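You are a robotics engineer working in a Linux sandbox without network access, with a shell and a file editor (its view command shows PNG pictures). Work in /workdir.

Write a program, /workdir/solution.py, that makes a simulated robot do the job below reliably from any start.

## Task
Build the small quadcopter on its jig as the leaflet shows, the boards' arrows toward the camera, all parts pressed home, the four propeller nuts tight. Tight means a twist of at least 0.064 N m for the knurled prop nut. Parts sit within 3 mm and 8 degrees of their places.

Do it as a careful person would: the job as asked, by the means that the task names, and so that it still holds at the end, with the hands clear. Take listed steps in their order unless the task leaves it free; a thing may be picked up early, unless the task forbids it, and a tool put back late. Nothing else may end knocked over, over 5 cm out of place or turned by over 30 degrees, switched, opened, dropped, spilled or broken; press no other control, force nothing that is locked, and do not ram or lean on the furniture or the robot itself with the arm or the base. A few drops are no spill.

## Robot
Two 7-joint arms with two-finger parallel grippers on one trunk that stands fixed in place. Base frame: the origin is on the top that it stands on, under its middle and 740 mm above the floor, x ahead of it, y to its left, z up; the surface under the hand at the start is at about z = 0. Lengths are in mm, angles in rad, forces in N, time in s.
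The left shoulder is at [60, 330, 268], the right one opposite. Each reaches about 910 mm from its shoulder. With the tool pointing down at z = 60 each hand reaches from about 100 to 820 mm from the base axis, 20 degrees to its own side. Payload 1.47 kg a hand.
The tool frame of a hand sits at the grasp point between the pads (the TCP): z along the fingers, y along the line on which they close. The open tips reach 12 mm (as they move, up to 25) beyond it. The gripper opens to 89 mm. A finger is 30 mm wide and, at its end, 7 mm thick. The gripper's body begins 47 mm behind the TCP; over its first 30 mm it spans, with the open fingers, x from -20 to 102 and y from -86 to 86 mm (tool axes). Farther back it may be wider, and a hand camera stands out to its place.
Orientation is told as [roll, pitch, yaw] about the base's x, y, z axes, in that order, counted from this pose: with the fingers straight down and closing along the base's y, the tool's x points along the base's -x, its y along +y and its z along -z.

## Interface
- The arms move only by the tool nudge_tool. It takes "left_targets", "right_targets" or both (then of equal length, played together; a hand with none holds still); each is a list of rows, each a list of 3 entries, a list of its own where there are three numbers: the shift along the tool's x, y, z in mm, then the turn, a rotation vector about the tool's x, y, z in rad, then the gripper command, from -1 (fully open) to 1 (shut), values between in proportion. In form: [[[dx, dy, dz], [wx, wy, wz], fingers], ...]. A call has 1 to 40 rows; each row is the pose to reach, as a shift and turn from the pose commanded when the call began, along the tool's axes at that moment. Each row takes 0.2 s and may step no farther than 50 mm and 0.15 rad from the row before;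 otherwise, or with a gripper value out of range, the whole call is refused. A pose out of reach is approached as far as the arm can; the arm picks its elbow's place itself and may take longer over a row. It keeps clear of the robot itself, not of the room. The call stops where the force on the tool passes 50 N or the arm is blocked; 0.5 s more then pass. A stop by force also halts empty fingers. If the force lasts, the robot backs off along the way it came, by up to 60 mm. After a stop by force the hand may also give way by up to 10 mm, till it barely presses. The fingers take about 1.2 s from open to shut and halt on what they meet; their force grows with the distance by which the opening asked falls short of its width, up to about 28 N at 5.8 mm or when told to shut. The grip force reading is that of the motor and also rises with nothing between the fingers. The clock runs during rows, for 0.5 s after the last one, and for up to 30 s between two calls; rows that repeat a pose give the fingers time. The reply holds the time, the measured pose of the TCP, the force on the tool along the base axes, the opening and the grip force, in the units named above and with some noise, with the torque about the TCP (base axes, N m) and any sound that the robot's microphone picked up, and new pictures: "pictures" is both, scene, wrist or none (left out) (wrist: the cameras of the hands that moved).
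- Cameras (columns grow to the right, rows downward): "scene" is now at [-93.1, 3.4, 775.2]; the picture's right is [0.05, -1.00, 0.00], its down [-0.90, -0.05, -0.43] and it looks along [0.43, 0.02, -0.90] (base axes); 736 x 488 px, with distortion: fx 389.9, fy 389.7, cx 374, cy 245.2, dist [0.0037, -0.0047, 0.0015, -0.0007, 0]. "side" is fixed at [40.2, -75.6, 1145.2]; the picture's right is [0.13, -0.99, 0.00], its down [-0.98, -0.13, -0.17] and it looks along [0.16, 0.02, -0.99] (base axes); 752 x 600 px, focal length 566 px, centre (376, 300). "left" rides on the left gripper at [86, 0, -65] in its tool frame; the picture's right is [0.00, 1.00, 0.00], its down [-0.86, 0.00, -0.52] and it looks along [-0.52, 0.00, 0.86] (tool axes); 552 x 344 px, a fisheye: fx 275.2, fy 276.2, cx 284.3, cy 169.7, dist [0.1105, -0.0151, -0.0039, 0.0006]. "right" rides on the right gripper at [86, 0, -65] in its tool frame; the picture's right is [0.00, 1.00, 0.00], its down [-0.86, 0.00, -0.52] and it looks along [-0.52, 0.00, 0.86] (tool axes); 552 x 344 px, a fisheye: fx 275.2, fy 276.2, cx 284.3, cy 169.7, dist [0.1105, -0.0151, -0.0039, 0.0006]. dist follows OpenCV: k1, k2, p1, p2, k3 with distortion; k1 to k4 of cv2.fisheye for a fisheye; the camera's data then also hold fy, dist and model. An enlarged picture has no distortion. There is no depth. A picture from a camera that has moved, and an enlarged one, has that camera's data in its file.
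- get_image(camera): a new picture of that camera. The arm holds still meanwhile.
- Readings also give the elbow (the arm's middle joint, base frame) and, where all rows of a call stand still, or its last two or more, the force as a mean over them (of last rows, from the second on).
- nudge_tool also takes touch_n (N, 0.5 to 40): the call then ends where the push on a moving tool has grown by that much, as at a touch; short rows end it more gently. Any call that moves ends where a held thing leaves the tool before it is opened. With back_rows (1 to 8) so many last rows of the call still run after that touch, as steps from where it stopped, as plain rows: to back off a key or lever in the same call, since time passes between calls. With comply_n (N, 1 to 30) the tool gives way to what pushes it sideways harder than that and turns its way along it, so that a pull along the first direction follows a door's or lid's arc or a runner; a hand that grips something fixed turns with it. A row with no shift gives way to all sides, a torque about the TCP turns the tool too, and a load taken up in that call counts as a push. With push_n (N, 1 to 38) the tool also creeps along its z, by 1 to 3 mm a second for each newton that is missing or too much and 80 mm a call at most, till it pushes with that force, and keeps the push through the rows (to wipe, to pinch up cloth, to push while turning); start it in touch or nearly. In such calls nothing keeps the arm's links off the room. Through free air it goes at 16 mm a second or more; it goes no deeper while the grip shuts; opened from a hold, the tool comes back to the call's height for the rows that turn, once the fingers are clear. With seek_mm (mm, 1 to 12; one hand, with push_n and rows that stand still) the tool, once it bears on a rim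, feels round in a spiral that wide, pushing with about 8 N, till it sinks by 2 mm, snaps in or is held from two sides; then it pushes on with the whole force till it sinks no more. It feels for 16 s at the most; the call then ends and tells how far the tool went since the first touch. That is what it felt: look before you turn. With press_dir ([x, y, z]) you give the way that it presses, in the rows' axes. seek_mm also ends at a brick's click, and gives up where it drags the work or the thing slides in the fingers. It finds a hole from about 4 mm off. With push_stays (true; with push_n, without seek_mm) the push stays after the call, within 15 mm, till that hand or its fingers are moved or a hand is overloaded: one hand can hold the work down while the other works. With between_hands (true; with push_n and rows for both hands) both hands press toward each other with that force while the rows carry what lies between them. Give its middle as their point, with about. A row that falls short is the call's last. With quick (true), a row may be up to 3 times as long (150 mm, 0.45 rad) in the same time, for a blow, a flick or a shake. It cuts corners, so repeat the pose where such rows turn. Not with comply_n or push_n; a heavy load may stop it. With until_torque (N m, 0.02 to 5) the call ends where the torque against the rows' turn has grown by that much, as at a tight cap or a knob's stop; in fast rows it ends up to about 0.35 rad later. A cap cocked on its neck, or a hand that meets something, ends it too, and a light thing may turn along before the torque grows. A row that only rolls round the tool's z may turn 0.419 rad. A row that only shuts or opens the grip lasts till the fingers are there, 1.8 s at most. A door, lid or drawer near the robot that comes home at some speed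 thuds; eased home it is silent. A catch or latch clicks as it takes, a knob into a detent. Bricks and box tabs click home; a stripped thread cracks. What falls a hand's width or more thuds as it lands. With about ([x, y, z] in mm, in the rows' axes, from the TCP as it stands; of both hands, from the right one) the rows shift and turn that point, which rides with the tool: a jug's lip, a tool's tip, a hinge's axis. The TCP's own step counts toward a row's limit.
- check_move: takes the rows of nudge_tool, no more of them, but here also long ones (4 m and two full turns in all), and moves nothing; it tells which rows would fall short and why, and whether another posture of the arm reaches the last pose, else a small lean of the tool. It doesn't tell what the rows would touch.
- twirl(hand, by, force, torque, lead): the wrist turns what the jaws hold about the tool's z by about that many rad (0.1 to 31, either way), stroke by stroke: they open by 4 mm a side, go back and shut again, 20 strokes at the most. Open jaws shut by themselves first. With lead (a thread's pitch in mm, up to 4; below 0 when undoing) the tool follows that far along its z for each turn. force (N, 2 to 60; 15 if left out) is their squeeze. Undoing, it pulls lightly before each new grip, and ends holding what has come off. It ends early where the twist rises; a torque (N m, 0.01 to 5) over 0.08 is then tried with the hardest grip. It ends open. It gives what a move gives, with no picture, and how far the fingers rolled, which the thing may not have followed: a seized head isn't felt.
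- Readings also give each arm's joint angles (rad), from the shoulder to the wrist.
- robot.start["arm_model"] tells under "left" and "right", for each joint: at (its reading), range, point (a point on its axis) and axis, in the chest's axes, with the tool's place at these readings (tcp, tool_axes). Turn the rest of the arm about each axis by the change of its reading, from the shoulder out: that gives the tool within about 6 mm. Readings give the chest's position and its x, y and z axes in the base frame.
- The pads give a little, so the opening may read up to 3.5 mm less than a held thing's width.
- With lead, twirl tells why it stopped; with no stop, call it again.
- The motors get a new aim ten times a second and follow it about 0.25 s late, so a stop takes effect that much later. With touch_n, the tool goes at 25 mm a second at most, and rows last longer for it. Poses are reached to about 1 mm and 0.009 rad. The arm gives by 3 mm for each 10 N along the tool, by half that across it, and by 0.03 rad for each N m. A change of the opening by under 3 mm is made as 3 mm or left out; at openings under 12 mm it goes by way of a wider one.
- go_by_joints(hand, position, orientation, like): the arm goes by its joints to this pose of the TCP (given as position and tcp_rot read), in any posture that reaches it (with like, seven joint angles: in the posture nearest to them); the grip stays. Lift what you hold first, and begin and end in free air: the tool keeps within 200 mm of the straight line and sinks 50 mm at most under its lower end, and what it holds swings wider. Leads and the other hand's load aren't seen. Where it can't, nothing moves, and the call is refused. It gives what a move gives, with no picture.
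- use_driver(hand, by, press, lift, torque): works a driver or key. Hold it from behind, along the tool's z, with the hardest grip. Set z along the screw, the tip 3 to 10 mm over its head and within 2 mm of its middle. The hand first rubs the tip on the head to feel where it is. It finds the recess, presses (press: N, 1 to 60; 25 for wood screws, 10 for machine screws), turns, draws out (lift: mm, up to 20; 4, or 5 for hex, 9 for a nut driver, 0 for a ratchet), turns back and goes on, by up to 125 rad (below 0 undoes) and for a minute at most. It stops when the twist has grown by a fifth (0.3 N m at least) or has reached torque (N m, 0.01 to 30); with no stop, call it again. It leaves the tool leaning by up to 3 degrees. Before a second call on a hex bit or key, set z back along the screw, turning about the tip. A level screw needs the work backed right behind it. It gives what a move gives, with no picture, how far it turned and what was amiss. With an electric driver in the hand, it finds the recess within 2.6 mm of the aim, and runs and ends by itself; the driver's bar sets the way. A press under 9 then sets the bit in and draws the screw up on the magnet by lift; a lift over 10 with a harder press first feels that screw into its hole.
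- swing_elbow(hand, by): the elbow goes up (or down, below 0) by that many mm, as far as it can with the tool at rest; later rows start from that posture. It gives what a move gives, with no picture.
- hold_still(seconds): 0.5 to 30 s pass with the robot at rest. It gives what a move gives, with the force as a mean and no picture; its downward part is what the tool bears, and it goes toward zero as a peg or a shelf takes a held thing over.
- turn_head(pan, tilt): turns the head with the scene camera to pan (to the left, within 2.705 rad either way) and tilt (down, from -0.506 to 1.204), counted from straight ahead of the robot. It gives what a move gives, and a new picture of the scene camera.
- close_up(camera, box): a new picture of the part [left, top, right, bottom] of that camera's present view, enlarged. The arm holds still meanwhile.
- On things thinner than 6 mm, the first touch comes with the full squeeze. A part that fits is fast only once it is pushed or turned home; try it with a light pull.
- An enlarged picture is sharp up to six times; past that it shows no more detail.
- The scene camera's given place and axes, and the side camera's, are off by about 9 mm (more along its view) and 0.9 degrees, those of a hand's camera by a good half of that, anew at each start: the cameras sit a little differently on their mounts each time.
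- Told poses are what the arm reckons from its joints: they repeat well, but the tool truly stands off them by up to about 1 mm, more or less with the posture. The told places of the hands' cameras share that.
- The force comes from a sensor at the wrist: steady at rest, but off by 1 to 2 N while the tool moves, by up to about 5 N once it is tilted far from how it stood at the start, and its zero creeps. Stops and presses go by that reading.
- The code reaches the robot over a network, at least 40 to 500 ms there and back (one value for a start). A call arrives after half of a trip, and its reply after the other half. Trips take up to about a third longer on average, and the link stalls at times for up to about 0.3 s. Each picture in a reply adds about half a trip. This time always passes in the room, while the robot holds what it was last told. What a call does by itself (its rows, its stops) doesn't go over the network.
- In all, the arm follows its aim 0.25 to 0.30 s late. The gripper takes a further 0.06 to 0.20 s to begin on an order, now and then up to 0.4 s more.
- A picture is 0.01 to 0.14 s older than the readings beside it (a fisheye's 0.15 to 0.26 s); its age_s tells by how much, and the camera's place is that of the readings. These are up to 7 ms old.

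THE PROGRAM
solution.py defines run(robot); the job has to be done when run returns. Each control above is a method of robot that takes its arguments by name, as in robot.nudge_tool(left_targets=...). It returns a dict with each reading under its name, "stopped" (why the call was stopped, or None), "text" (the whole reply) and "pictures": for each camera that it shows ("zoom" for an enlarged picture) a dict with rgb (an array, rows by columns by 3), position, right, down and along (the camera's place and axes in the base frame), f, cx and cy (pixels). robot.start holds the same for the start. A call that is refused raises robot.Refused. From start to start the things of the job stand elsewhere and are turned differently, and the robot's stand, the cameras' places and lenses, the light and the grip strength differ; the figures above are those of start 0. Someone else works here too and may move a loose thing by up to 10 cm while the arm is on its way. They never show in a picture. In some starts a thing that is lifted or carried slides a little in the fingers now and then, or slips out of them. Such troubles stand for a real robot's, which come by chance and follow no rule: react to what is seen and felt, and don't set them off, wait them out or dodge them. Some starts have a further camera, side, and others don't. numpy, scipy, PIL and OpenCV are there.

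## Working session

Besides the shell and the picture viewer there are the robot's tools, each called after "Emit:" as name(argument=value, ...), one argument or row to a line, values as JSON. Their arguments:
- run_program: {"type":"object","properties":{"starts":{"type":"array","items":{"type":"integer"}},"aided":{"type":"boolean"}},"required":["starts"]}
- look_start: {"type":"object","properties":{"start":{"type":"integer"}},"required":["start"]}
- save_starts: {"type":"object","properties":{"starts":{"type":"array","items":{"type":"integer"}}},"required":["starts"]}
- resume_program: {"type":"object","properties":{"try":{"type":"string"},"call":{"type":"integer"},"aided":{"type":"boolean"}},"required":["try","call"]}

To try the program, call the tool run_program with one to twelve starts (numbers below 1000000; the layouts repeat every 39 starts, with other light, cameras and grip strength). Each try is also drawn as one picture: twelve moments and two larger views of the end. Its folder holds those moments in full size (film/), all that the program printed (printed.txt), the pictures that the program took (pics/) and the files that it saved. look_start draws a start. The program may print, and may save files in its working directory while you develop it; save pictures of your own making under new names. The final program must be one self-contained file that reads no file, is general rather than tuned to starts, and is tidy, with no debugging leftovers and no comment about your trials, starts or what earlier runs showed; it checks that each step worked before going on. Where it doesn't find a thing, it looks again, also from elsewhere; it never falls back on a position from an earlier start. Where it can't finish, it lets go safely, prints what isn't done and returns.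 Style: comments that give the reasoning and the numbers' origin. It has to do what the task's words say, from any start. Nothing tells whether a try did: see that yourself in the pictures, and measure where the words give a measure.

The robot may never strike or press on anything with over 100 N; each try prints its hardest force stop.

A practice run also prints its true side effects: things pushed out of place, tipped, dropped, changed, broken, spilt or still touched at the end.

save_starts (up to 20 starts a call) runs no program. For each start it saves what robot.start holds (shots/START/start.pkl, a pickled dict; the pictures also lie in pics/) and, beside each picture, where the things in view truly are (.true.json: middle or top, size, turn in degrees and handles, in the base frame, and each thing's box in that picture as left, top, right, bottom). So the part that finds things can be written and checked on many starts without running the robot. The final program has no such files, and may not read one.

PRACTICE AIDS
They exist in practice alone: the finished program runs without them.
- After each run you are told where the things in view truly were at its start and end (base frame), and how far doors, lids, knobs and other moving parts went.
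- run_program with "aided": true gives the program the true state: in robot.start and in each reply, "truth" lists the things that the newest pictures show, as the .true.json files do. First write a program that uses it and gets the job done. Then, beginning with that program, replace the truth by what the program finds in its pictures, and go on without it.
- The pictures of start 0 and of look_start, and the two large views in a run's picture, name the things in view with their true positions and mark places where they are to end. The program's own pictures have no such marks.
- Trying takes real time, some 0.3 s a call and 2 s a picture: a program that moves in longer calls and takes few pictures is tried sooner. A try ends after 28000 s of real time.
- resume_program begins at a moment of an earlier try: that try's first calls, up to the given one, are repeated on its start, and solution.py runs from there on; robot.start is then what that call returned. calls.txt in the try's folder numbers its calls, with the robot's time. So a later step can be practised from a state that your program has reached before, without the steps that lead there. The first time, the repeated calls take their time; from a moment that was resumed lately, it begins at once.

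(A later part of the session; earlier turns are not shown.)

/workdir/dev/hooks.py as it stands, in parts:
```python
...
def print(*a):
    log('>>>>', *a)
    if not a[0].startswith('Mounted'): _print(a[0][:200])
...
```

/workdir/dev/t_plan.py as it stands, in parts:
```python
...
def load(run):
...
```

Emit:
run_program(
  starts=[235,237,239,244,245,247,249,251,255,263,265,266],
)

```text
start 235: the program ran to its end; ended at 2079 s after 860 calls; force stops 0; side effects: none; picture: runs/035_start235/film.png
truly, at the start (base frame, mm): speed control board middle [206.0, 122.0, 5.0], turned -85.0 degrees; flight control board middle [154.0, -7.0, 5.0], turned 55.0 degrees; video board middle [205.0, 338.0, 5.0], turned -75.0 degrees; orange propeller middle [453.0, 69.0, 20.0], turned 0.0 degrees; teal propeller middle [454.0, -31.0, 20.0], turned 0.0 degrees; orange propeller middle [454.0, -81.0, 20.0], turned 0.0 degrees; teal propeller middle [453.0, 19.0, 20.0], turned 0.0 degrees; camera middle [100.0, 65.0, 11.0], turned 38.0 degrees; receiver middle [129.0, 107.0, 6.0], turned -178.0 degrees; battery deck middle [597.0, 502.0, 7.0], turned -7.0 degrees; small battery middle [528.0, 172.0, 12.0], turned 167.0 degrees; antenna middle [241.0, -132.0, 7.0], turned 76.0 degrees; propeller guard middle [359.0, 472.0, 15.0], turned 155.0 degrees; knurled prop nut middle [262.0, -55.0, 7.0], turned 142.0 degrees; propeller guard middle [279.0, 609.0, 15.0], turned -75.0 degrees; knurled prop nut middle [308.0, 61.0, 7.0], turned -87.0 degrees
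truly, at the end (base frame, mm): speed control board middle [395.0, 264.0, 29.0], turned -103.0 degrees; flight control board middle [395.0, 264.0, 38.0], turned -103.0 degrees; video board middle [395.0, 264.0, 47.0], turned -103.0 degrees; orange propeller middle [351.0, 341.0, 42.0], turned -101.0 degrees; teal propeller middle [322.0, 213.0, 42.0], turned -104.0 degrees; orange propeller middle [438.0, 186.0, 42.0], turned -101.0 degrees; teal propeller middle [468.0, 315.0, 42.0], turned -104.0 degrees; camera middle [326.0, 279.0, 32.0], turned -103.0 degrees; receiver middle [453.0, 250.0, 30.0], turned 77.0 degrees; battery deck middle [395.0, 264.0, 65.0], turned 77.0 degrees; small battery middle [395.0, 264.0, 74.0], turned -103.0 degrees; antenna middle [480.0, 244.0, 54.0], turned 167.0 degrees; propeller guard middle [468.0, 314.0, 36.0], turned 168.0 degrees; knurled prop nut middle [438.0, 186.0, 53.0], turned 130.0 degrees; propeller guard middle [438.0, 186.0, 36.0], turned 167.0 degrees; knurled prop nut middle [351.0, 341.0, 53.0], turned -74.0 degrees
Mounted: speed control board at x 0, y 0 of the frame.
Mounted: flight control board at x 0, y 0 of the frame.
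Mounted: video board at x 0, y 0 of the frame.
Mounted: receiver at x -60, y 0 of the frame.
Mounted: camera at x 66, y 0 of the frame.
Mounted: antenna at x -88, y 0 of the frame.
Mounted: guard at x 60, y 66 of the frame.
Mounted: guard at x 60, y -66 of the frame.
Mounted: guard at x -60, y -66 of the frame.
Mounted: guard at x -60, y 66 of the frame.
Mounted: teal propeller at x 60, y 66 of the frame.
Mounted: orange propeller at x 60, y -66 of the frame.
Mounted: teal propeller at x -60, y -66 of the frame.
Mounted: orange propeller at x -60, y 66 of the frame.
Mounted: nut at x 60, y 66 of the frame.
Mounted: nut at x 60, y -66 of the frame.
Mounted: nut at x -60, y -66 of the frame.
Mounted: nut at x -60, y 66 of the frame.
Mounted: deck at x 0, y 0 of the frame.
Mounted: battery at x 0, y 0 of the frame.

start 237: the program ran to its end; ended at 2047 s after 1180 calls; force stops 0; side effects: none; picture: runs/035_start237/film.png
truly, at the start (base frame, mm): speed control board middle [247.0, -279.0, 5.0], turned -63.0 degrees; flight control board middle [414.0, -464.0, 5.0], turned -128.0 degrees; video board middle [174.0, -41.0, 5.0], turned -66.0 degrees; orange propeller middle [364.0, -152.0, 20.0], turned -7.0 degrees; teal propeller middle [351.0, -251.0, 20.0], turned -7.0 degrees; orange propeller middle [344.0, -301.0, 20.0], turned -7.0 degrees; teal propeller middle [357.0, -201.0, 20.0], turned -7.0 degrees; camera middle [156.0, -196.0, 11.0], turned -75.0 degrees; receiver middle [165.0, -120.0, 6.0], turned 12.0 degrees; battery deck middle [551.0, 223.0, 7.0], turned -13.0 degrees; small battery middle [478.0, -74.0, 12.0], turned 172.0 degrees; antenna middle [250.0, -161.0, 7.0], turned -35.0 degrees; propeller guard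 middle [213.0, 202.0, 15.0], turned -128.0 degrees; knurled prop nut middle [93.0, -50.0, 7.0], turned 40.0 degrees; propeller guard middle [272.0, 354.0, 15.0], turned 135.0 degrees; knurled prop nut middle [-4.0, -224.0, 7.0], turned -97.0 degrees
truly, at the end (base frame, mm): speed control board middle [344.0, 14.0, 29.0], turned -103.0 degrees; flight control board middle [344.0, 14.0, 38.0], turned -103.0 degrees; video board middle [344.0, 14.0, 47.0], turned -103.0 degrees; orange propeller middle [301.0, 92.0, 42.0], turned 78.0 degrees; teal propeller middle [418.0, 65.0, 42.0], turned 76.0 degrees; orange propeller middle [388.0, -63.0, 42.0], turned -100.0 degrees; teal propeller middle [272.0, -37.0, 42.0], turned 76.0 degrees; camera middle [276.0, 29.0, 32.0], turned -103.0 degrees; receiver middle [403.0, 0.0, 30.0], turned 77.0 degrees; battery deck middle [345.0, 14.0, 65.0], turned -103.0 degrees; small battery middle [345.0, 14.0, 74.0], turned 77.0 degrees; antenna middle [431.0, -6.0, 54.0], turned 152.0 degrees; propeller guard middle [418.0, 65.0, 36.0], turned 75.0 degrees; knurled prop nut middle [272.0, -37.0, 53.0], turned 25.0 degrees; propeller guard middle [389.0, -64.0, 36.0], turned 69.0 degrees; knurled prop nut middle [389.0, -64.0, 53.0], turned -117.0 degrees
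Mounted: speed control board at x 0, y 0 of the frame.
Mounted: flight control board at x 0, y 0 of the frame.
Mounted: video board at x 0, y 0 of the frame.
Mounted: receiver at x -60, y 0 of the frame.
Mounted: camera at x 66, y 0 of the frame.
Mounted: antenna at x -88, y 0 of the frame.
Mounted: guard at x 60, y 66 of the frame.
Mounted: guard at x 60, y -66 of the frame.
Mounted: guard at x -60, y -66 of the frame.
Mounted: guard at x -60, y 66 of the frame.
Mounted: teal propeller at x 60, y 66 of the frame.
Mounted: orange propeller at x 60, y -66 of the frame.
Mounted: teal propeller at x -60, y -66 of the frame.
Mounted: orange propeller at x -60, y 66 of the frame.
Mounted: nut at x 60, y 66 of the frame.
Mounted: nut at x 60, y -66 of the frame.
Mounted: nut at x -60, y -66 of the frame.
Mounted: nut at x -60, y 66 of the frame.
Mounted: deck at x 0, y 0 of the frame.
Mounted: battery at x 0, y 0 of the frame.

start 239: the program ran to its end; ended at 2104 s after 745 calls; force stops 0; side effects: none; picture: runs/035_start239/film.png
truly, at the start (base frame, mm): speed control board middle [336.0, -125.0, 5.0], turned 16.0 degrees; flight control board middle [290.0, 3.0, 5.0], turned -8.0 degrees; video board middle [164.0, 119.0, 5.0], turned -159.0 degrees; orange propeller middle [465.0, 73.0, 20.0], turned -13.0 degrees; teal propeller middle [443.0, -24.0, 20.0], turned -13.0 degrees; orange propeller middle [432.0, -73.0, 20.0], turned -13.0 degrees; teal propeller middle [454.0, 25.0, 20.0], turned -13.0 degrees; camera middle [258.0, 283.0, 11.0], turned -121.0 degrees; receiver middle [231.0, 26.0, 6.0], turned 137.0 degrees; battery deck middle [618.0, 499.0, 7.0], turned 3.0 degrees; small battery middle [293.0, 84.0, 12.0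], turned 171.0 degrees; antenna middle [333.0, -107.0, 13.0], turned 124.0 degrees; propeller guard middle [219.0, 510.0, 15.0], turned 73.0 degrees; knurled prop nut middle [202.0, 222.0, 7.0], turned -38.0 degrees; propeller guard middle [373.0, 600.0, 15.0], turned -48.0 degrees; knurled prop nut middle [390.0, 135.0, 7.0], turned 66.0 degrees
truly, at the end (base frame, mm): speed control board middle [395.0, 263.0, 29.0], turned -103.0 degrees; flight control board middle [395.0, 263.0, 38.0], turned -103.0 degrees; video board middle [395.0, 263.0, 47.0], turned -103.0 degrees; orange propeller middle [351.0, 341.0, 42.0], turned -102.0 degrees; teal propeller middle [322.0, 212.0, 42.0], turned -104.0 degrees; orange propeller middle [439.0, 185.0, 42.0], turned -101.0 degrees; teal propeller middle [468.0, 314.0, 42.0], turned -104.0 degrees; camera middle [326.0, 279.0, 32.0], turned -103.0 degrees; receiver middle [453.0, 250.0, 30.0], turned -103.0 degrees; battery deck middle [395.0, 263.0, 65.0], turned -103.0 degrees; small battery middle [395.0, 263.0, 74.0], turned -103.0 degrees; antenna middle [480.0, 244.0, 54.0], turned 63.0 degrees; propeller guard middle [439.0, 186.0, 36.0], turned 169.0 degrees; knurled prop nut middle [439.0, 186.0, 53.0], turned -163.0 degrees; propeller guard middle [468.0, 314.0, 36.0], turned -100.0 degrees; knurled prop nut middle [321.0, 212.0, 53.0], turned 58.0 degrees
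Mounted: speed control board at x 0, y 0 of the frame.
Mounted: flight control board at x 0, y 0 of the frame.
Mounted: video board at x 0, y 0 of the frame.
Mounted: receiver at x -60, y 0 of the frame.
The camera did not go down; leading it on anew.
The camera did not go down; leading it on anew.
Mounted: camera at x 66, y 0 of the frame.
Mounted: antenna at x -88, y 0 of the frame.
Mounted: guard at x 60, y 66 of the frame.
Mounted: guard at x 60, y -66 of the frame.
Mounted: guard at x -60, y -66 of the frame.
Mounted: guard at x -60, y 66 of the frame.
Mounted: teal propeller at x 60, y 66 of the frame.
Mounted: orange propeller at x 60, y -66 of the frame.
Mounted: teal propeller at x -60, y -66 of the frame.
Mounted: orange propeller at x -60, y 66 of the frame.
Mounted: nut at x 60, y 66 of the frame.
Mounted: nut at x 60, y -66 of the frame.
Mounted: nut at x -60, y -66 of the frame.
Mounted: nut at x -60, y 66 of the frame.
Mounted: deck at x 0, y 0 of the frame.
Mounted: battery at x 0, y 0 of the frame.

start 244: the program ran to its end; ended at 2003 s after 928 calls; force stops 0; side effects: none; picture: runs/035_start244/film.png
truly, at the start (base frame, mm): speed control board middle [329.0, 403.0, 5.0], turned 20.0 degrees; flight control board middle [286.0, -33.0, 5.0], turned 55.0 degrees; video board middle [250.0, 122.0, 5.0], turned -128.0 degrees; orange propeller middle [428.0, 34.0, 20.0], turned 0.0 degrees; teal propeller middle [428.0, -66.0, 20.0], turned 0.0 degrees; orange propeller middle [428.0, -116.0, 20.0], turned 0.0 degrees; teal propeller middle [428.0, -16.0, 20.0], turned 0.0 degrees; camera middle [165.0, 94.0, 11.0], turned -169.0 degrees; receiver middle [172.0, 36.0, 6.0], turned -33.0 degrees; battery deck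 middle [576.0, 471.0, 7.0], turned 1.0 degrees; small battery middle [415.0, 129.0, 12.0], turned 145.0 degrees; antenna middle [153.0, -74.0, 7.0], turned -142.0 degrees; propeller guard middle [457.0, 452.0, 15.0], turned 69.0 degrees; knurled prop nut middle [71.0, 98.0, 7.0], turned -135.0 degrees; propeller guard middle [392.0, 593.0, 15.0], turned -151.0 degrees; knurled prop nut middle [310.0, 127.0, 7.0], turned -148.0 degrees
truly, at the end (base frame, mm): speed control board middle [395.0, 264.0, 29.0], turned -103.0 degrees; flight control board middle [395.0, 264.0, 38.0], turned -103.0 degrees; video board middle [395.0, 264.0, 47.0], turned -103.0 degrees; orange propeller middle [351.0, 341.0, 42.0], turned 79.0 degrees; teal propeller middle [468.0, 315.0, 42.0], turned -104.0 degrees; orange propeller middle [439.0, 186.0, 42.0], turned -100.0 degrees; teal propeller middle [322.0, 213.0, 42.0], turned -105.0 degrees; camera middle [326.0, 279.0, 32.0], turned -103.0 degrees; receiver middle [453.0, 250.0, 30.0], turned 77.0 degrees; battery deck middle [395.0, 263.0, 65.0], turned 77.0 degrees; small battery middle [395.0, 263.0, 74.0], turned -103.0 degrees; antenna middle [481.0, 244.0, 54.0], turned 78.0 degrees; propeller guard middle [322.0, 212.0, 36.0], turned 77.0 degrees; knurled prop nut middle [439.0, 186.0, 53.0], turned -123.0 degrees; propeller guard middle [468.0, 314.0, 36.0], turned 77.0 degrees; knurled prop nut middle [322.0, 212.0, 53.0], turned -153.0 degrees
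Mounted: speed control board at x 0, y 0 of the frame.
Mounted: flight control board at x 0, y 0 of the frame.
Mounted: video board at x 0, y 0 of the frame.
Mounted: receiver at x -60, y 0 of the frame.
Mounted: camera at x 66, y 0 of the frame.
Mounted: antenna at x -88, y 0 of the frame.
Mounted: guard at x 60, y 66 of the frame.
Mounted: guard at x 60, y -66 of the frame.
Mounted: guard at x -60, y -66 of the frame.
Mounted: guard at x -60, y 66 of the frame.
Mounted: teal propeller at x 60, y 66 of the frame.
Mounted: orange propeller at x 60, y -66 of the frame.
Mounted: teal propeller at x -60, y -66 of the frame.
Mounted: orange propeller at x -60, y 66 of the frame.
Mounted: nut at x 60, y 66 of the frame.
Mounted: nut at x 60, y -66 of the frame.
Mounted: nut at x -60, y -66 of the frame.
Mounted: nut at x -60, y 66 of the frame.
Mounted: deck at x 0, y 0 of the frame.
Mounted: battery at x 0, y 0 of the frame.

start 245: the program ran to its end; ended at 1814 s after 779 calls; force stops 0; side effects: none; picture: runs/035_start245/film.png
truly, at the start (base frame, mm): speed control board middle [131.0, 125.0, 5.0], turned -56.0 degrees; flight control board middle [208.0, 94.0, 5.0], turned -36.0 degrees; video board middle [147.0, -49.0, 5.0], turned 171.0 degrees; orange propeller middle [455.0, 74.0, 20.0], turned -7.0 degrees; teal propeller middle [442.0, -25.0, 20.0], turned -7.0 degrees; orange propeller middle [436.0, -75.0, 20.0], turned -7.0 degrees; teal propeller middle [449.0, 24.0, 20.0], turned -7.0 degrees; camera middle [307.0, 126.0, 11.0], turned -25.0 degrees; receiver middle [269.0, -42.0, 6.0], turned -104.0 degrees; battery deck middle [607.0, 461.0, 7.0], turned -13.0 degrees; small battery middle [224.0, 253.0, 12.0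], turned -7.0 degrees; antenna middle [262.0, -137.0, 7.0], turned 29.0 degrees; propeller guard middle [280.0, 454.0, 15.0], turned 33.0 degrees; knurled prop nut middle [195.0, -77.0, 7.0], turned 129.0 degrees; propeller guard middle [307.0, 629.0, 15.0], turned -18.0 degrees; knurled prop nut middle [293.0, 39.0, 7.0], turned -49.0 degrees
truly, at the end (base frame, mm): speed control board middle [395.0, 264.0, 29.0], turned -103.0 degrees; flight control board middle [395.0, 264.0, 38.0], turned -103.0 degrees; video board middle [395.0, 264.0, 47.0], turned -103.0 degrees; orange propeller middle [439.0, 187.0, 42.0], turned -101.0 degrees; teal propeller middle [468.0, 315.0, 42.0], turned -107.0 degrees; orange propeller middle [351.0, 341.0, 42.0], turned -101.0 degrees; teal propeller middle [322.0, 213.0, 42.0], turned -104.0 degrees; camera middle [326.0, 279.0, 32.0], turned -103.0 degrees; receiver middle [453.0, 251.0, 30.0], turned 77.0 degrees; battery deck middle [395.0, 264.0, 65.0], turned 77.0 degrees; small battery middle [395.0, 264.0, 74.0], turned 77.0 degrees; antenna middle [481.0, 244.0, 54.0], turned -164.0 degrees; propeller guard middle [468.0, 315.0, 36.0], turned -11.0 degrees; knurled prop nut middle [439.0, 186.0, 53.0], turned 48.0 degrees; propeller guard middle [439.0, 186.0, 36.0], turned 76.0 degrees; knurled prop nut middle [351.0, 341.0, 53.0], turned -35.0 degrees
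Mounted: speed control board at x 0, y 0 of the frame.
Mounted: flight control board at x 0, y 0 of the frame.
Mounted: video board at x 0, y 0 of the frame.
Mounted: receiver at x -60, y 0 of the frame.
Mounted: camera at x 66, y 0 of the frame.
Mounted: antenna at x -88, y 0 of the frame.
Mounted: guard at x 60, y 66 of the frame.
Mounted: guard at x 60, y -66 of the frame.
Mounted: guard at x -60, y -66 of the frame.
Mounted: guard at x -60, y 66 of the frame.
Mounted: teal propeller at x 60, y 66 of the frame.
Mounted: orange propeller at x 60, y -66 of the frame.
Mounted: teal propeller at x -60, y -66 of the frame.
Mounted: orange propeller at x -60, y 66 of the frame.
Mounted: nut at x 60, y 66 of the frame.
Mounted: nut at x 60, y -66 of the frame.
Mounted: nut at x -60, y -66 of the frame.
Mounted: nut at x -60, y 66 of the frame.
Mounted: deck at x 0, y 0 of the frame.
Mounted: battery at x 0, y 0 of the frame.

start 247: the simulator could not run this start; take another

start 249: the program ran to its end; ended at 2701 s after 1229 calls; force stops 0; side effects: none; picture: runs/035_start249/film.png
truly, at the start (base frame, mm): speed control board middle [314.0, -20.0, 5.0], turned -94.0 degrees; flight control board middle [291.0, 87.0, 5.0], turned -97.0 degrees; video board middle [195.0, 237.0, 5.0], turned 166.0 degrees; orange propeller middle [414.0, 57.0, 20.0], turned 13.0 degrees; teal propeller middle [437.0, -40.0, 20.0], turned 13.0 degrees; orange propeller middle [448.0, -89.0, 20.0], turned 13.0 degrees; teal propeller middle [425.0, 9.0, 20.0], turned 13.0 degrees; camera middle [261.0, 13.0, 11.0], turned 73.0 degrees; receiver middle [455.0, 132.0, 6.0], turned 87.0 degrees; battery deck middle [601.0, 473.0, 7.0],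 turned -13.0 degrees; small battery middle [528.0, 172.0, 12.0], turned 167.0 degrees; antenna middle [305.0, 15.0, 7.0], turned -75.0 degrees; propeller guard middle [201.0, 372.0, 15.0], turned -30.0 degrees; knurled prop nut middle [244.0, 87.0, 7.0], turned 170.0 degrees; propeller guard middle [455.0, 609.0, 15.0], turned -141.0 degrees; knurled prop nut middle [162.0, 13.0, 7.0], turned -155.0 degrees
truly, at the end (base frame, mm): speed control board middle [394.0, 264.0, 29.0], turned -103.0 degrees; flight control board middle [394.0, 264.0, 38.0], turned -103.0 degrees; video board middle [394.0, 264.0, 47.0], turned -103.0 degrees; orange propeller middle [439.0, 186.0, 42.0], turned 79.0 degrees; teal propeller middle [321.0, 212.0, 42.0], turned 76.0 degrees; orange propeller middle [351.0, 341.0, 42.0], turned -101.0 degrees; teal propeller middle [467.0, 314.0, 42.0], turned 75.0 degrees; camera middle [325.0, 279.0, 32.0], turned -103.0 degrees; receiver middle [453.0, 250.0, 30.0], turned -103.0 degrees; battery deck middle [394.0, 263.0, 65.0], turned 77.0 degrees; small battery middle [394.0, 263.0, 74.0], turned -103.0 degrees; antenna middle [480.0, 244.0, 54.0], turned -142.0 degrees; propeller guard middle [350.0, 341.0, 36.0], turned -97.0 degrees; knurled prop nut middle [321.0, 212.0, 53.0], turned 176.0 degrees; propeller guard middle [321.0, 212.0, 36.0], turned 169.0 degrees; knurled prop nut middle [350.0, 341.0, 53.0], turned -88.0 degrees
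Mounted: speed control board at x 0, y 0 of the frame.
Mounted: flight control board at x 0, y 0 of the frame.
Mounted: video board at x 0, y 0 of the frame.
Mounted: receiver at x -60, y 0 of the frame.
The camera did not go down; leading it on anew.
Mounted: camera at x 66, y 0 of the frame.
Mounted: antenna at x -88, y 0 of the frame.
Looking on: the guard is not where it was seen.
Looking on: the guard is not where it was seen.
Mounted: guard at x 60, y 66 of the frame.
Trying anew: the guard was stopped on its way down.
Trying anew: the guard was stopped on its way down.
Trying anew: the guard was stopped on its way down.
Looking on: the guard is not where it was seen.
Looking on: the guard is not where it was seen.
Looking on: the guard is not where it was seen.
Mounted: guard at x 60, y -66 of the frame.
Mounted: guard at x -60, y -66 of the frame.
Looking on: the guard is not where it was seen.
Looking on: the guard is not where it was seen.
Mounted: guard at x -60, y 66 of the frame.
Mounted: teal propeller at x 60, y 66 of the frame.
Mounted: orange propeller at x 60, y -66 of the frame.
Mounted: teal propeller at x -60, y -66 of the frame.
Mounted: orange propeller at x -60, y 66 of the frame.
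Mounted: nut at x 60, y 66 of the frame.
Mounted: nut at x 60, y -66 of the frame.
Mounted: nut at x -60, y -66 of the frame.
Mounted: nut at x -60, y 66 of the frame.
Mounted: deck at x 0, y 0 of the frame.
Mounted: battery at x 0, y 0 of the frame.

start 251: the simulator could not run this start; take another

start 255: the simulator could not run this start; take another

start 263: the program did not end by itself; ended at 364 s after 279 calls; force stops 0; side effects: none; picture: runs/035_start263/film.png
truly, at the start (base frame, mm): speed control board middle [-2.0, -217.0, 5.0], turned -104.0 degrees; flight control board middle [191.0, -251.0, 5.0], turned -122.0 degrees; video board middle [104.0, 31.0, 5.0], turned 76.0 degrees; orange propeller middle [405.0, -88.0, 20.0], turned -13.0 degrees; teal propeller middle [383.0, -185.0, 20.0], turned -13.0 degrees; orange propeller middle [372.0, -234.0, 20.0], turned -13.0 degrees; teal propeller middle [394.0, -137.0, 20.0], turned -13.0 degrees; camera middle [326.0, -21.0, 11.0], turned 91.0 degrees; receiver middle [215.0, -111.0, 6.0], turned -178.0 degrees; battery deck middle [553.0, 332.0, 7.0], turned -21.0 degrees; small battery middle [478.0, 22.0, 12.0], turned 167.0 degrees; antenna middle [302.0, -308.0, 7.0], turned 42.0 degrees; propeller guard middle [227.0, 321.0, 15.0], turned -127.0 degrees; knurled prop nut middle [127.0, 123.0, 7.0], turned 67.0 degrees; propeller guard middle [277.0, 468.0, 15.0], turned 41.0 degrees; knurled prop nut middle [444.0, -349.0, 7.0], turned 57.0 degrees
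truly, at the end (base frame, mm): speed control board middle [345.0, 113.0, 29.0], turned -103.0 degrees; flight control board middle [345.0, 113.0, 38.0], turned -103.0 degrees; video board middle [296.0, -94.0, 5.0], turned -1.0 degrees; orange propeller middle [405.0, -88.0, 20.0], turned -13.0 degrees; teal propeller middle [383.0, -185.0, 20.0], turned -13.0 degrees; orange propeller middle [372.0, -234.0, 20.0], turned -13.0 degrees; teal propeller middle [394.0, -137.0, 20.0], turned -13.0 degrees; camera middle [326.0, -21.0, 11.0], turned 91.0 degrees; receiver middle [215.0, -111.0, 6.0], turned -178.0 degrees; battery deck middle [553.0, 332.0, 7.0], turned -21.0 degrees; small battery middle [478.0, 22.0, 12.0], turned 167.0 degrees; antenna middle [302.0, -308.0, 7.0], turned 42.0 degrees; propeller guard middle [227.0, 321.0, 15.0], turned -127.0 degrees; knurled prop nut middle [127.0, 123.0, 7.0], turned 67.0 degrees; propeller guard middle [277.0, 468.0, 15.0], turned 41.0 degrees; knurled prop nut middle [444.0, -349.0, 7.0], turned 57.0 degrees
Trying another view: the right hand did not get through.
Mounted: speed control board at x 0, y 0 of the frame.
Mounted: flight control board at x 0, y 0 of the frame.

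start 265: the program ran to its end; ended at 1889 s after 725 calls; force stops 0; side effects: none; picture: runs/035_start265/film.png
truly, at the start (base frame, mm): speed control board middle [162.0, 110.0, 5.0], turned 173.0 degrees; flight control board middle [292.0, 104.0, 5.0], turned 143.0 degrees; video board middle [126.0, -51.0, 5.0], turned -165.0 degrees; orange propeller middle [419.0, 106.0, 20.0], turned -3.0 degrees; teal propeller middle [415.0, 6.0, 20.0], turned -3.0 degrees; orange propeller middle [412.0, -44.0, 20.0], turned -3.0 degrees; teal propeller middle [417.0, 56.0, 20.0], turned -3.0 degrees; camera middle [265.0, -37.0, 11.0], turned -100.0 degrees; receiver middle [213.0, -68.0, 6.0], turned 85.0 degrees; battery deck middle [625.0, 481.0, 7.0], turned 166.0 degrees; small battery middle [528.0, 172.0, 12.0], turned 167.0 degrees; antenna middle [264.0, 22.0, 7.0], turned 151.0 degrees; propeller guard middle [376.0, 481.0, 15.0], turned 90.0 degrees; knurled prop nut middle [317.0, 34.0, 7.0], turned 174.0 degrees; propeller guard middle [253.0, 543.0, 15.0], turned -25.0 degrees; knurled prop nut middle [234.0, -105.0, 7.0], turned -118.0 degrees
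truly, at the end (base frame, mm): speed control board middle [395.0, 263.0, 29.0], turned -103.0 degrees; flight control board middle [395.0, 263.0, 38.0], turned -103.0 degrees; video board middle [395.0, 263.0, 47.0], turned -103.0 degrees; orange propeller middle [439.0, 185.0, 42.0], turned 78.0 degrees; teal propeller middle [322.0, 213.0, 42.0], turned 75.0 degrees; orange propeller middle [351.0, 341.0, 42.0], turned 82.0 degrees; teal propeller middle [468.0, 314.0, 42.0], turned 74.0 degrees; camera middle [326.0, 279.0, 32.0], turned -103.0 degrees; receiver middle [454.0, 250.0, 30.0], turned 77.0 degrees; battery deck middle [395.0, 263.0, 65.0], turned -103.0 degrees; small battery middle [395.0, 263.0, 74.0], turned -103.0 degrees; antenna middle [481.0, 244.0, 54.0], turned 166.0 degrees; propeller guard middle [468.0, 314.0, 36.0], turned 79.0 degrees; knurled prop nut middle [351.0, 341.0, 53.0], turned 171.0 degrees; propeller guard middle [439.0, 186.0, 36.0], turned -11.0 degrees; knurled prop nut middle [322.0, 212.0, 53.0], turned -122.0 degrees
Mounted: speed control board at x 0, y 0 of the frame.
Mounted: flight control board at x 0, y 0 of the frame.
Mounted: video board at x 0, y 0 of the frame.
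Mounted: receiver at x -60, y 0 of the frame.
Mounted: camera at x 66, y 0 of the frame.
Mounted: antenna at x -88, y 0 of the frame.
Mounted: guard at x 60, y 66 of the frame.
Mounted: guard at x 60, y -66 of the frame.
Mounted: guard at x -60, y -66 of the frame.
Mounted: guard at x -60, y 66 of the frame.
Mounted: teal propeller at x 60, y 66 of the frame.
Mounted: orange propeller at x 60, y -66 of the frame.
Mounted: teal propeller at x -60, y -66 of the frame.
Mounted: orange propeller at x -60, y 66 of the frame.
Mounted: nut at x 60, y 66 of the frame.
Mounted: nut at x 60, y -66 of the frame.
Mounted: nut at x -60, y -66 of the frame.
Mounted: nut at x -60, y 66 of the frame.
Mounted: deck at x 0, y 0 of the frame.
Mounted: battery at x 0, y 0 of the frame.

start 266: the program ran to its end; ended at 2066 s after 749 calls; force stops 0; side effects: none; picture: runs/035_start266/film.png
truly, at the start (base frame, mm): speed control board middle [240.0, 226.0, 5.0], turned 57.0 degrees; flight control board middle [174.0, 121.0, 5.0], turned 63.0 degrees; video board middle [234.0, -50.0, 5.0], turned -172.0 degrees; orange propeller middle [465.0, 73.0, 20.0], turned -13.0 degrees; teal propeller middle [443.0, -24.0, 20.0], turned -13.0 degrees; orange propeller middle [432.0, -73.0, 20.0], turned -13.0 degrees; teal propeller middle [454.0, 25.0, 20.0], turned -13.0 degrees; camera middle [276.0, 103.0, 11.0], turned -141.0 degrees; receiver middle [258.0, 43.0, 6.0], turned -3.0 degrees; battery deck middle [592.0, 503.0, 7.0], turned -138.0 degrees; small battery middle [531.0, 238.0, 12.0], turned 178.0 degrees; antenna middle [153.0, -115.0, 7.0], turned -112.0 degrees; propeller guard middle [291.0, 436.0, 15.0], turned -14.0 degrees; knurled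 prop nut middle [169.0, 232.0, 7.0], turned -146.0 degrees; propeller guard middle [379.0, 602.0, 15.0], turned 172.0 degrees; knurled prop nut middle [269.0, 5.0, 7.0], turned -12.0 degrees
truly, at the end (base frame, mm): speed control board middle [395.0, 263.0, 29.0], turned -103.0 degrees; flight control board middle [395.0, 263.0, 38.0], turned -103.0 degrees; video board middle [395.0, 263.0, 47.0], turned -103.0 degrees; orange propeller middle [439.0, 186.0, 42.0], turned -103.0 degrees; teal propeller middle [468.0, 314.0, 42.0], turned -104.0 degrees; orange propeller middle [351.0, 341.0, 42.0], turned -102.0 degrees; teal propeller middle [322.0, 213.0, 42.0], turned -107.0 degrees; camera middle [326.0, 279.0, 32.0], turned -103.0 degrees; receiver middle [453.0, 250.0, 30.0], turned 77.0 degrees; battery deck middle [395.0, 263.0, 65.0], turned 77.0 degrees; small battery middle [395.0, 263.0, 74.0], turned 77.0 degrees; antenna middle [481.0, 244.0, 54.0], turned -119.0 degrees; propeller guard middle [439.0, 186.0, 36.0], turned 80.0 degrees; knurled prop nut middle [439.0, 186.0, 53.0], turned -132.0 degrees; propeller guard middle [468.0, 314.0, 36.0], turned 79.0 degrees; knurled prop nut middle [351.0, 341.0, 53.0], turned 2.0 degrees
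Mounted: speed control board at x 0, y 0 of the frame.
Mounted: flight control board at x 0, y 0 of the frame.
Mounted: video board at x 0, y 0 of the frame.
Mounted: receiver at x -60, y 0 of the frame.
Mounted: camera at x 66, y 0 of the frame.
Mounted: antenna at x -88, y 0 of the frame.
The guard did not go down; leading it on anew.
Mounted: guard at x 60, y 66 of the frame.
Mounted: guard at x 60, y -66 of the frame.
Mounted: guard at x -60, y -66 of the frame.
Mounted: guard at x -60, y 66 of the frame.
Mounted: teal propeller at x 60, y 66 of the frame.
Mounted: orange propeller at x 60, y -66 of the frame.
Mounted: teal propeller at x -60, y -66 of the frame.
Mounted: orange propeller at x -60, y 66 of the frame.
Mounted: nut at x 60, y 66 of the frame.
Mounted: nut at x 60, y -66 of the frame.
Mounted: nut at x -60, y -66 of the frame.
Mounted: nut at x -60, y 66 of the frame.
Mounted: deck at x 0, y 0 of the frame.
Mounted: battery at x 0, y 0 of the frame.
```

```bash
cd /workdir && cp solution.py v/solution_plain_035.py && ls runs/035_start263 && tail -25 runs/035_start263/calls.txt | cut -c1-220; cat runs/035_start263/printed.txt; for s in 235 237 239 244 245 247 249 251 255 263 265 266; do echo $s $(ls -d runs/035_start$s 2>/dev/null) $(ls -t --time-style=full-iso -l runs/035_start$s/pics 2>/dev/null | sed -n 2p | awk '{print $7,$9}') $(ls -tr --time-style=full-iso -l runs/035_start$s/pics 2>/dev/null | sed -n 2p | awk '{print $7,$9}'); done; free -m; dmesg 2>/dev/null | tail -5; cat /sys/fs/cgroup/memory.events 2>/dev/null; cat /sys/fs/cgroup/memory.peak 2>/dev/null; df -h /workdir | tail -1
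```

```text
calls.txt
film
film.png
pics
printed.txt
solution.py
253 329.2 s check_move
254 329.4 s check_move
255 329.8 s check_move
256 331.4 s check_move
257 331.5 s check_move
258 331.6 s check_move
259 331.7 s check_move
260 335.4 s go_by_joints
261 336.4 s nudge_tool
262 336.5 s check_move
263 338.3 s nudge_tool
264 338.5 s close_up
265 340.4 s nudge_tool
266 343.2 s nudge_tool
267 344.6 s nudge_tool
268 346.1 s nudge_tool
269 347.6 s nudge_tool
270 349.5 s go_by_joints
271 353.8 s nudge_tool
272 353.9 s close_up
273 357.1 s nudge_tool
274 360.2 s nudge_tool
275 361.0 s nudge_tool
276 362.2 s nudge_tool
277 363.4 s nudge_tool
Trying another view: the right hand did not get through.
Mounted: speed control board at x 0, y 0 of the frame.
Mounted: flight control board at x 0, y 0 of the frame.
235 runs/035_start235 00:00:00.000000000 000_left.json 00:00:00.000000000 911_zoom.png
237 runs/035_start237 00:00:00.000000000 000_left.json 00:00:00.000000000 997_zoom.png
239 runs/035_start239 00:00:00.000000000 000_left.json 00:00:00.000000000 797_zoom.png
244 runs/035_start244 00:00:00.000000000 000_left.json 00:00:00.000000000 979_zoom.png
245 runs/035_start245 00:00:00.000000000 000_left.json 00:00:00.000000000 826_zoom.png
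247 runs/035_start247 00:00:00.000000000 000_left.json 00:00:00.000000000 362_zoom.png
249 runs/035_start249 00:00:00.000000000 000_left.json 00:00:00.000000000 997_zoom.png
251 runs/035_start251 00:00:00.000000000 000_left.json 00:00:00.000000000 522_zoom.png
255 runs/035_start255 00:00:00.000000000 000_left.json 00:00:00.000000000 433_zoom.png
263 runs/035_start263 00:00:00.000000000 000_left.json 00:00:00.000000000 307_zoom.png
265 runs/035_start265 00:00:00.000000000 000_left.json 00:00:00.000000000 773_zoom.png
266 runs/035_start266 00:00:00.000000000 000_left.json 00:00:00.000000000 800_zoom.png
               total        used        free      shared  buff/cache   available
Mem:            3984         404        2773          13        1051        3579
Swap:              0           0           0
/dev/vda        252G   19G   63G  24% /
```

View /workdir/runs/035_start263/film.png

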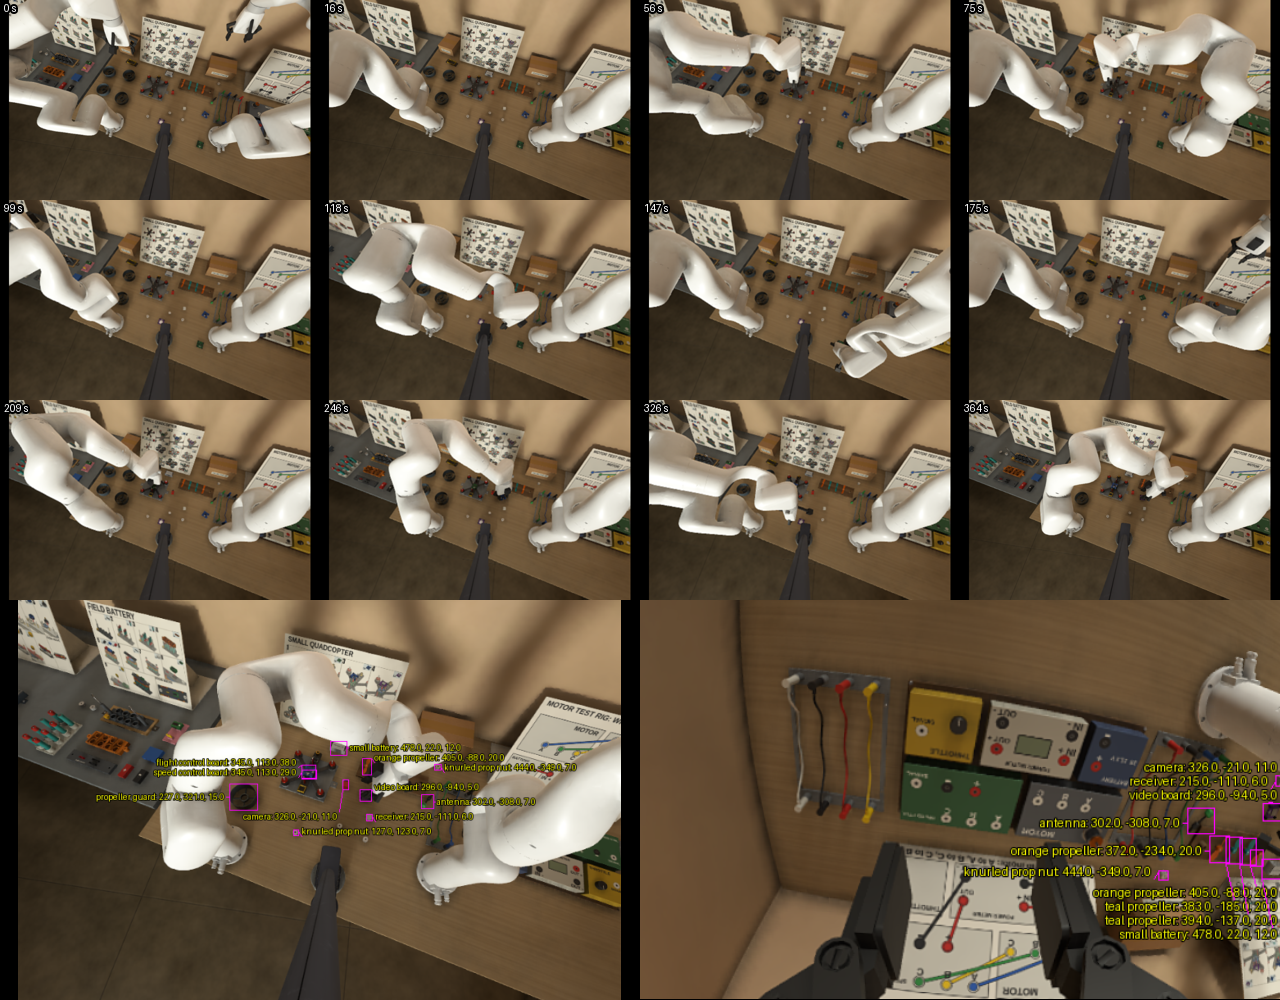

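```bash
cd /workdir; cat mm.py; awk '{print $1,$2,$4}' runs/035_start249/calls.txt | grep -n twirl | head -2; ls runs/035_start249/pics/*.png | wc -l; python3 - <<'EOF'
import json,glob,os
fs=sorted(glob.glob('/workdir/runs/035_start249/pics/*.json'),key=lambda f:int(os.path.basename(f).split('_')[0]))
print(json.load(open(fs[60])).keys())
for f in fs:
    n=int(os.path.basename(f).split('_')[0])
    if 280<n<760:
        j=json.load(open(f)); print(n, os.path.basename(f).split('_')[1][:-5], [round(x) for x in j['position']], round(j['f']), end=' | ')
EOF
```

```text
import sys,cv2,numpy as np,glob,os
# mm.py run from to [size cols]
run,a,b=sys.argv[1],int(sys.argv[2]),int(sys.argv[3]); S=int(sys.argv[4]) if len(sys.argv)>4 else 300; C=int(sys.argv[5]) if len(sys.argv)>5 else 6
fs=sorted((f for f in glob.glob(f'runs/{run}/pics/*.png') if a<=int(os.path.basename(f).split('_')[0])<=b),key=lambda f:int(os.path.basename(f).split('_')[0]))
o=[]
for f in fs:
    i=cv2.resize(cv2.imread(f),(S,S),interpolation=cv2.INTER_AREA); i=np.clip(i*1.5,0,255).astype(np.uint8); cv2.putText(i,f.split('/')[-1][:-9],(4,14),0,.5,(0,255,255),1); o.append(i)
while len(o)%C: o.append(o[0]*0)
cv2.imwrite('v/mm.png',np.vstack([np.hstack(o[i:i+C]) for i in range(0,len(o),C)])); print(len(fs))
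987:987 1870.0 twirl
989:989 1931.7 twirl
242
dict_keys(['position', 'right', 'down', 'along', 'f', 'cx', 'cy', 'age_s'])
286 zoom [341, -21, 200] 498 | 287 zoom [342, -21, 200] 2059 | 289 zoom [386, -18, 200] 505 | 290 zoom [386, -18, 200] 1355 | 292 zoom [246, 76, 200] 1340 | 302 zoom [248, -16, 118] 870 | 311 zoom [99, 133, 111] 691 | 319 zoom [183, 46, 201] 497 | 320 zoom [182, 46, 200] 2059 | 326 zoom [177, 40, 123] 1615 | 334 zoom [418, 258, 142] 1024 | 339 zoom [415, 258, 143] 1018 | 344 zoom [416, 257, 144] 1097 | 358 zoom [237, 67, 200] 503 | 359 zoom [237, 67, 200] 1346 | 361 zoom [99, 160, 200] 1340 | 368 zoom [190, 81, 168] 1083 | 379 zoom [375, 176, 126] 707 | 382 zoom [375, 178, 101] 818 | 385 zoom [375, 177, 140] 981 | 404 zoom [394, 472, 200] 499 | 406 zoom [506, 585, 200] 499 | 408 zoom [373, 616, 200] 497 | 409 zoom [373, 616, 200] 1045 | 414 zoom [445, 524, 133] 791 | 424 zoom [247, 167, 145] 590 | 428 zoom [248, 166, 129] 637 | 443 zoom [393, 293, 200] 661 | 444 zoom [393, 293, 200] 1364 | 461 zoom [276, 295, 88] 706 | 474 zoom [277, 296, 75] 594 | 483 zoom [396, 291, 200] 660 | 484 zoom [396, 291, 200] 1370 | 519 zoom [277, 295, 88] 707 | 531 zoom [277, 296, 76] 595 | 541 zoom [397, 292, 199] 660 | 542 zoom [397, 292, 199] 1373 | 577 zoom [262, 282, 88] 709 | 590 zoom [263, 283, 74] 592 | 599 zoom [397, 290, 200] 661 | 600 zoom [397, 290, 200] 1374 | 638 zoom [268, 286, 88] 706 | 647 zoom [390, 12, 74] 594 | 659 zoom [229, 89, 200] 488 | 663 zoom [-90, 25, 782] 1147 | 664 zoom [-90, 25, 782] 1150 | 665 zoom [-90, 25, 782] 1152 | 666 zoom [-90, 25, 782] 1147 | 667 zoom [-90, 25, 782] 1151 | 668 zoom [-90, 25, 782] 1154 | 669 zoom [-90, 25, 782] 1146 | 670 zoom [-90, 25, 782] 1150 | 671 zoom [-90, 25, 782] 1152 | 674 zoom [235, 506, 284] 489 | 676 zoom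 [143, 451, 285] 474 | 678 zoom [385, 460, 285] 489 | 680 zoom [395, 468, 200] 500 | 682 zoom [508, 588, 200] 498 | 688 zoom [255, 95, 285] 483 | 690 zoom [230, 88, 200] 489 | 691 zoom [230, 88, 200] 1040 | 701 zoom [402, 89, 132] 792 | 709 zoom [378, 258, 146] 593 | 713 zoom [376, 259, 129] 643 | 728 zoom [-90, 25, 782] 1147 | 729 zoom [-90, 25, 782] 1150 | 730 zoom [-90, 25, 782] 1152 | 731 zoom [-90, 25, 782] 1147 | 732 zoom [-90, 25, 782] 1151 | 733 zoom [-90, 25, 782] 1154 | 734 zoom [-90, 25, 782] 1146 | 735 zoom [-90, 25, 782] 1150 | 736 zoom [-90, 25, 782] 1152 | 738 zoom [235, 505, 284] 488 | 740 zoom [323, 409, 284] 490 | 743 zoom [220, 602, 285] 540 | 745 zoom [517, 328, 284] 490 | 747 zoom [403, 254, 285] 490 | 749 zoom [442, 700, 284] 489 | 751 zoom [514, 548, 200] 500 | 752 zoom [514, 548, 200] 1055 | 757 zoom [563, 492, 133] 791 | 
```

View /workdir/runs/035_start249/film.png

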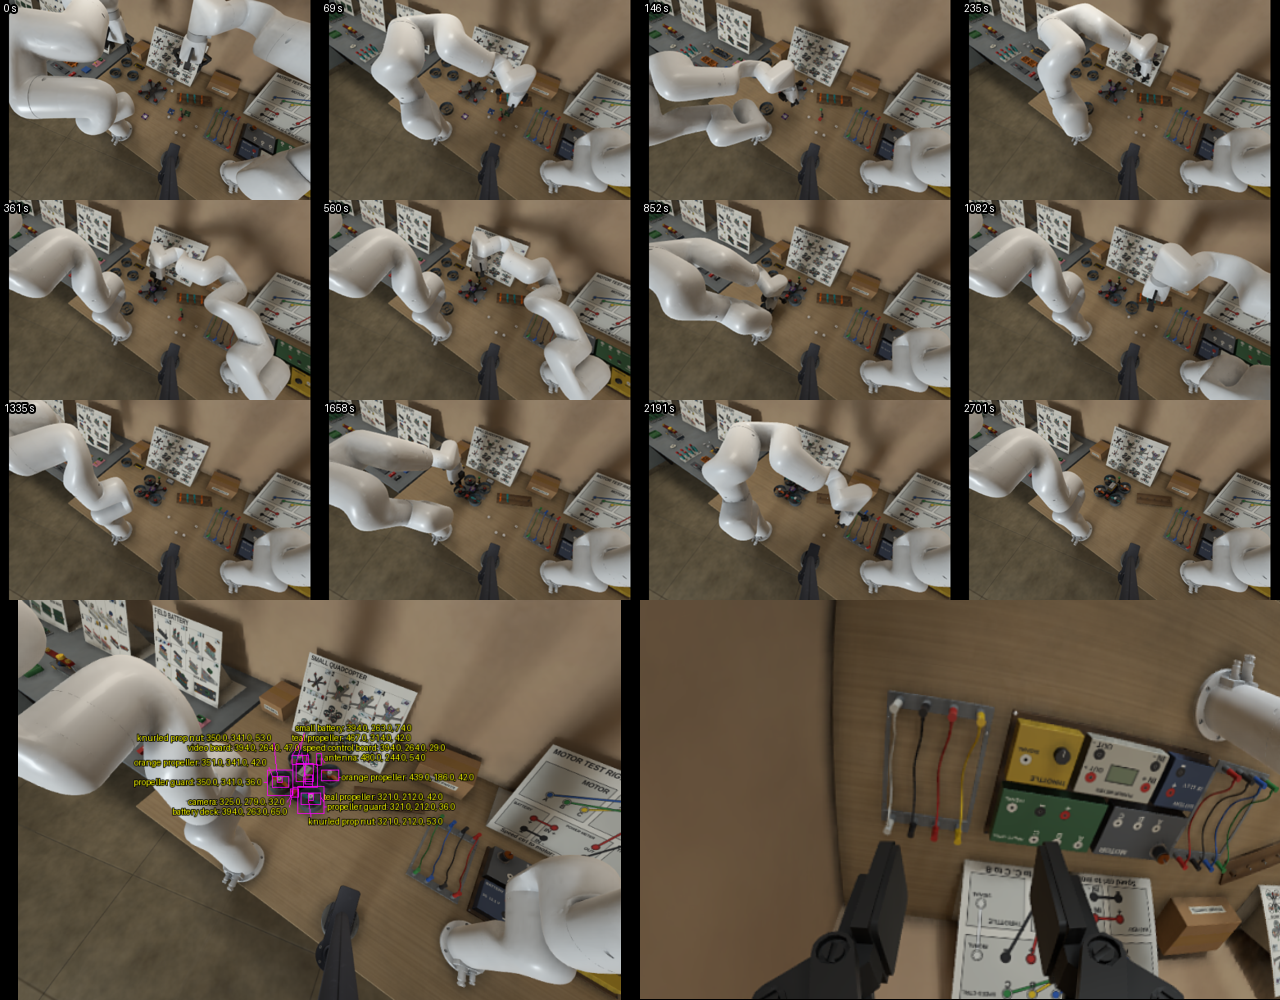

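```bash
cd /workdir && python3 mm.py 035_start249 404 662 260 6 && sed -n 410,450p runs/035_start249/calls.txt | awk '{printf "%s %s %s | ", $1,$2,$4}'
```

```text
24
410 703.4 check_move | 411 703.8 check_move | 412 706.1 go_by_joints | 413 707.6 nudge_tool | 414 707.9 check_move | 415 709.4 nudge_tool | 416 709.7 close_up | 417 711.0 nudge_tool | 418 714.5 nudge_tool | 419 716.1 nudge_tool | 420 717.6 nudge_tool | 421 719.1 nudge_tool | 422 721.5 go_by_joints | 423 725.8 nudge_tool | 424 727.0 nudge_tool | 425 728.4 nudge_tool | 426 730.7 go_by_joints | 427 734.8 nudge_tool | 428 735.1 close_up | 429 737.2 nudge_tool | 430 740.7 nudge_tool | 431 741.7 nudge_tool | 432 743.2 nudge_tool | 433 744.7 nudge_tool | 434 746.5 nudge_tool | 435 748.1 go_by_joints | 436 749.4 nudge_tool | 437 749.7 close_up | 438 750.6 close_up | 439 757.8 check_move | 440 758.1 check_move | 441 758.5 check_move | 442 758.9 check_move | 443 760.9 check_move | 444 761.3 check_move | 445 761.6 check_move | 446 762.0 check_move | 447 762.8 check_move | 448 763.1 check_move | 449 763.4 check_move | 450 763.8 check_move | 
```

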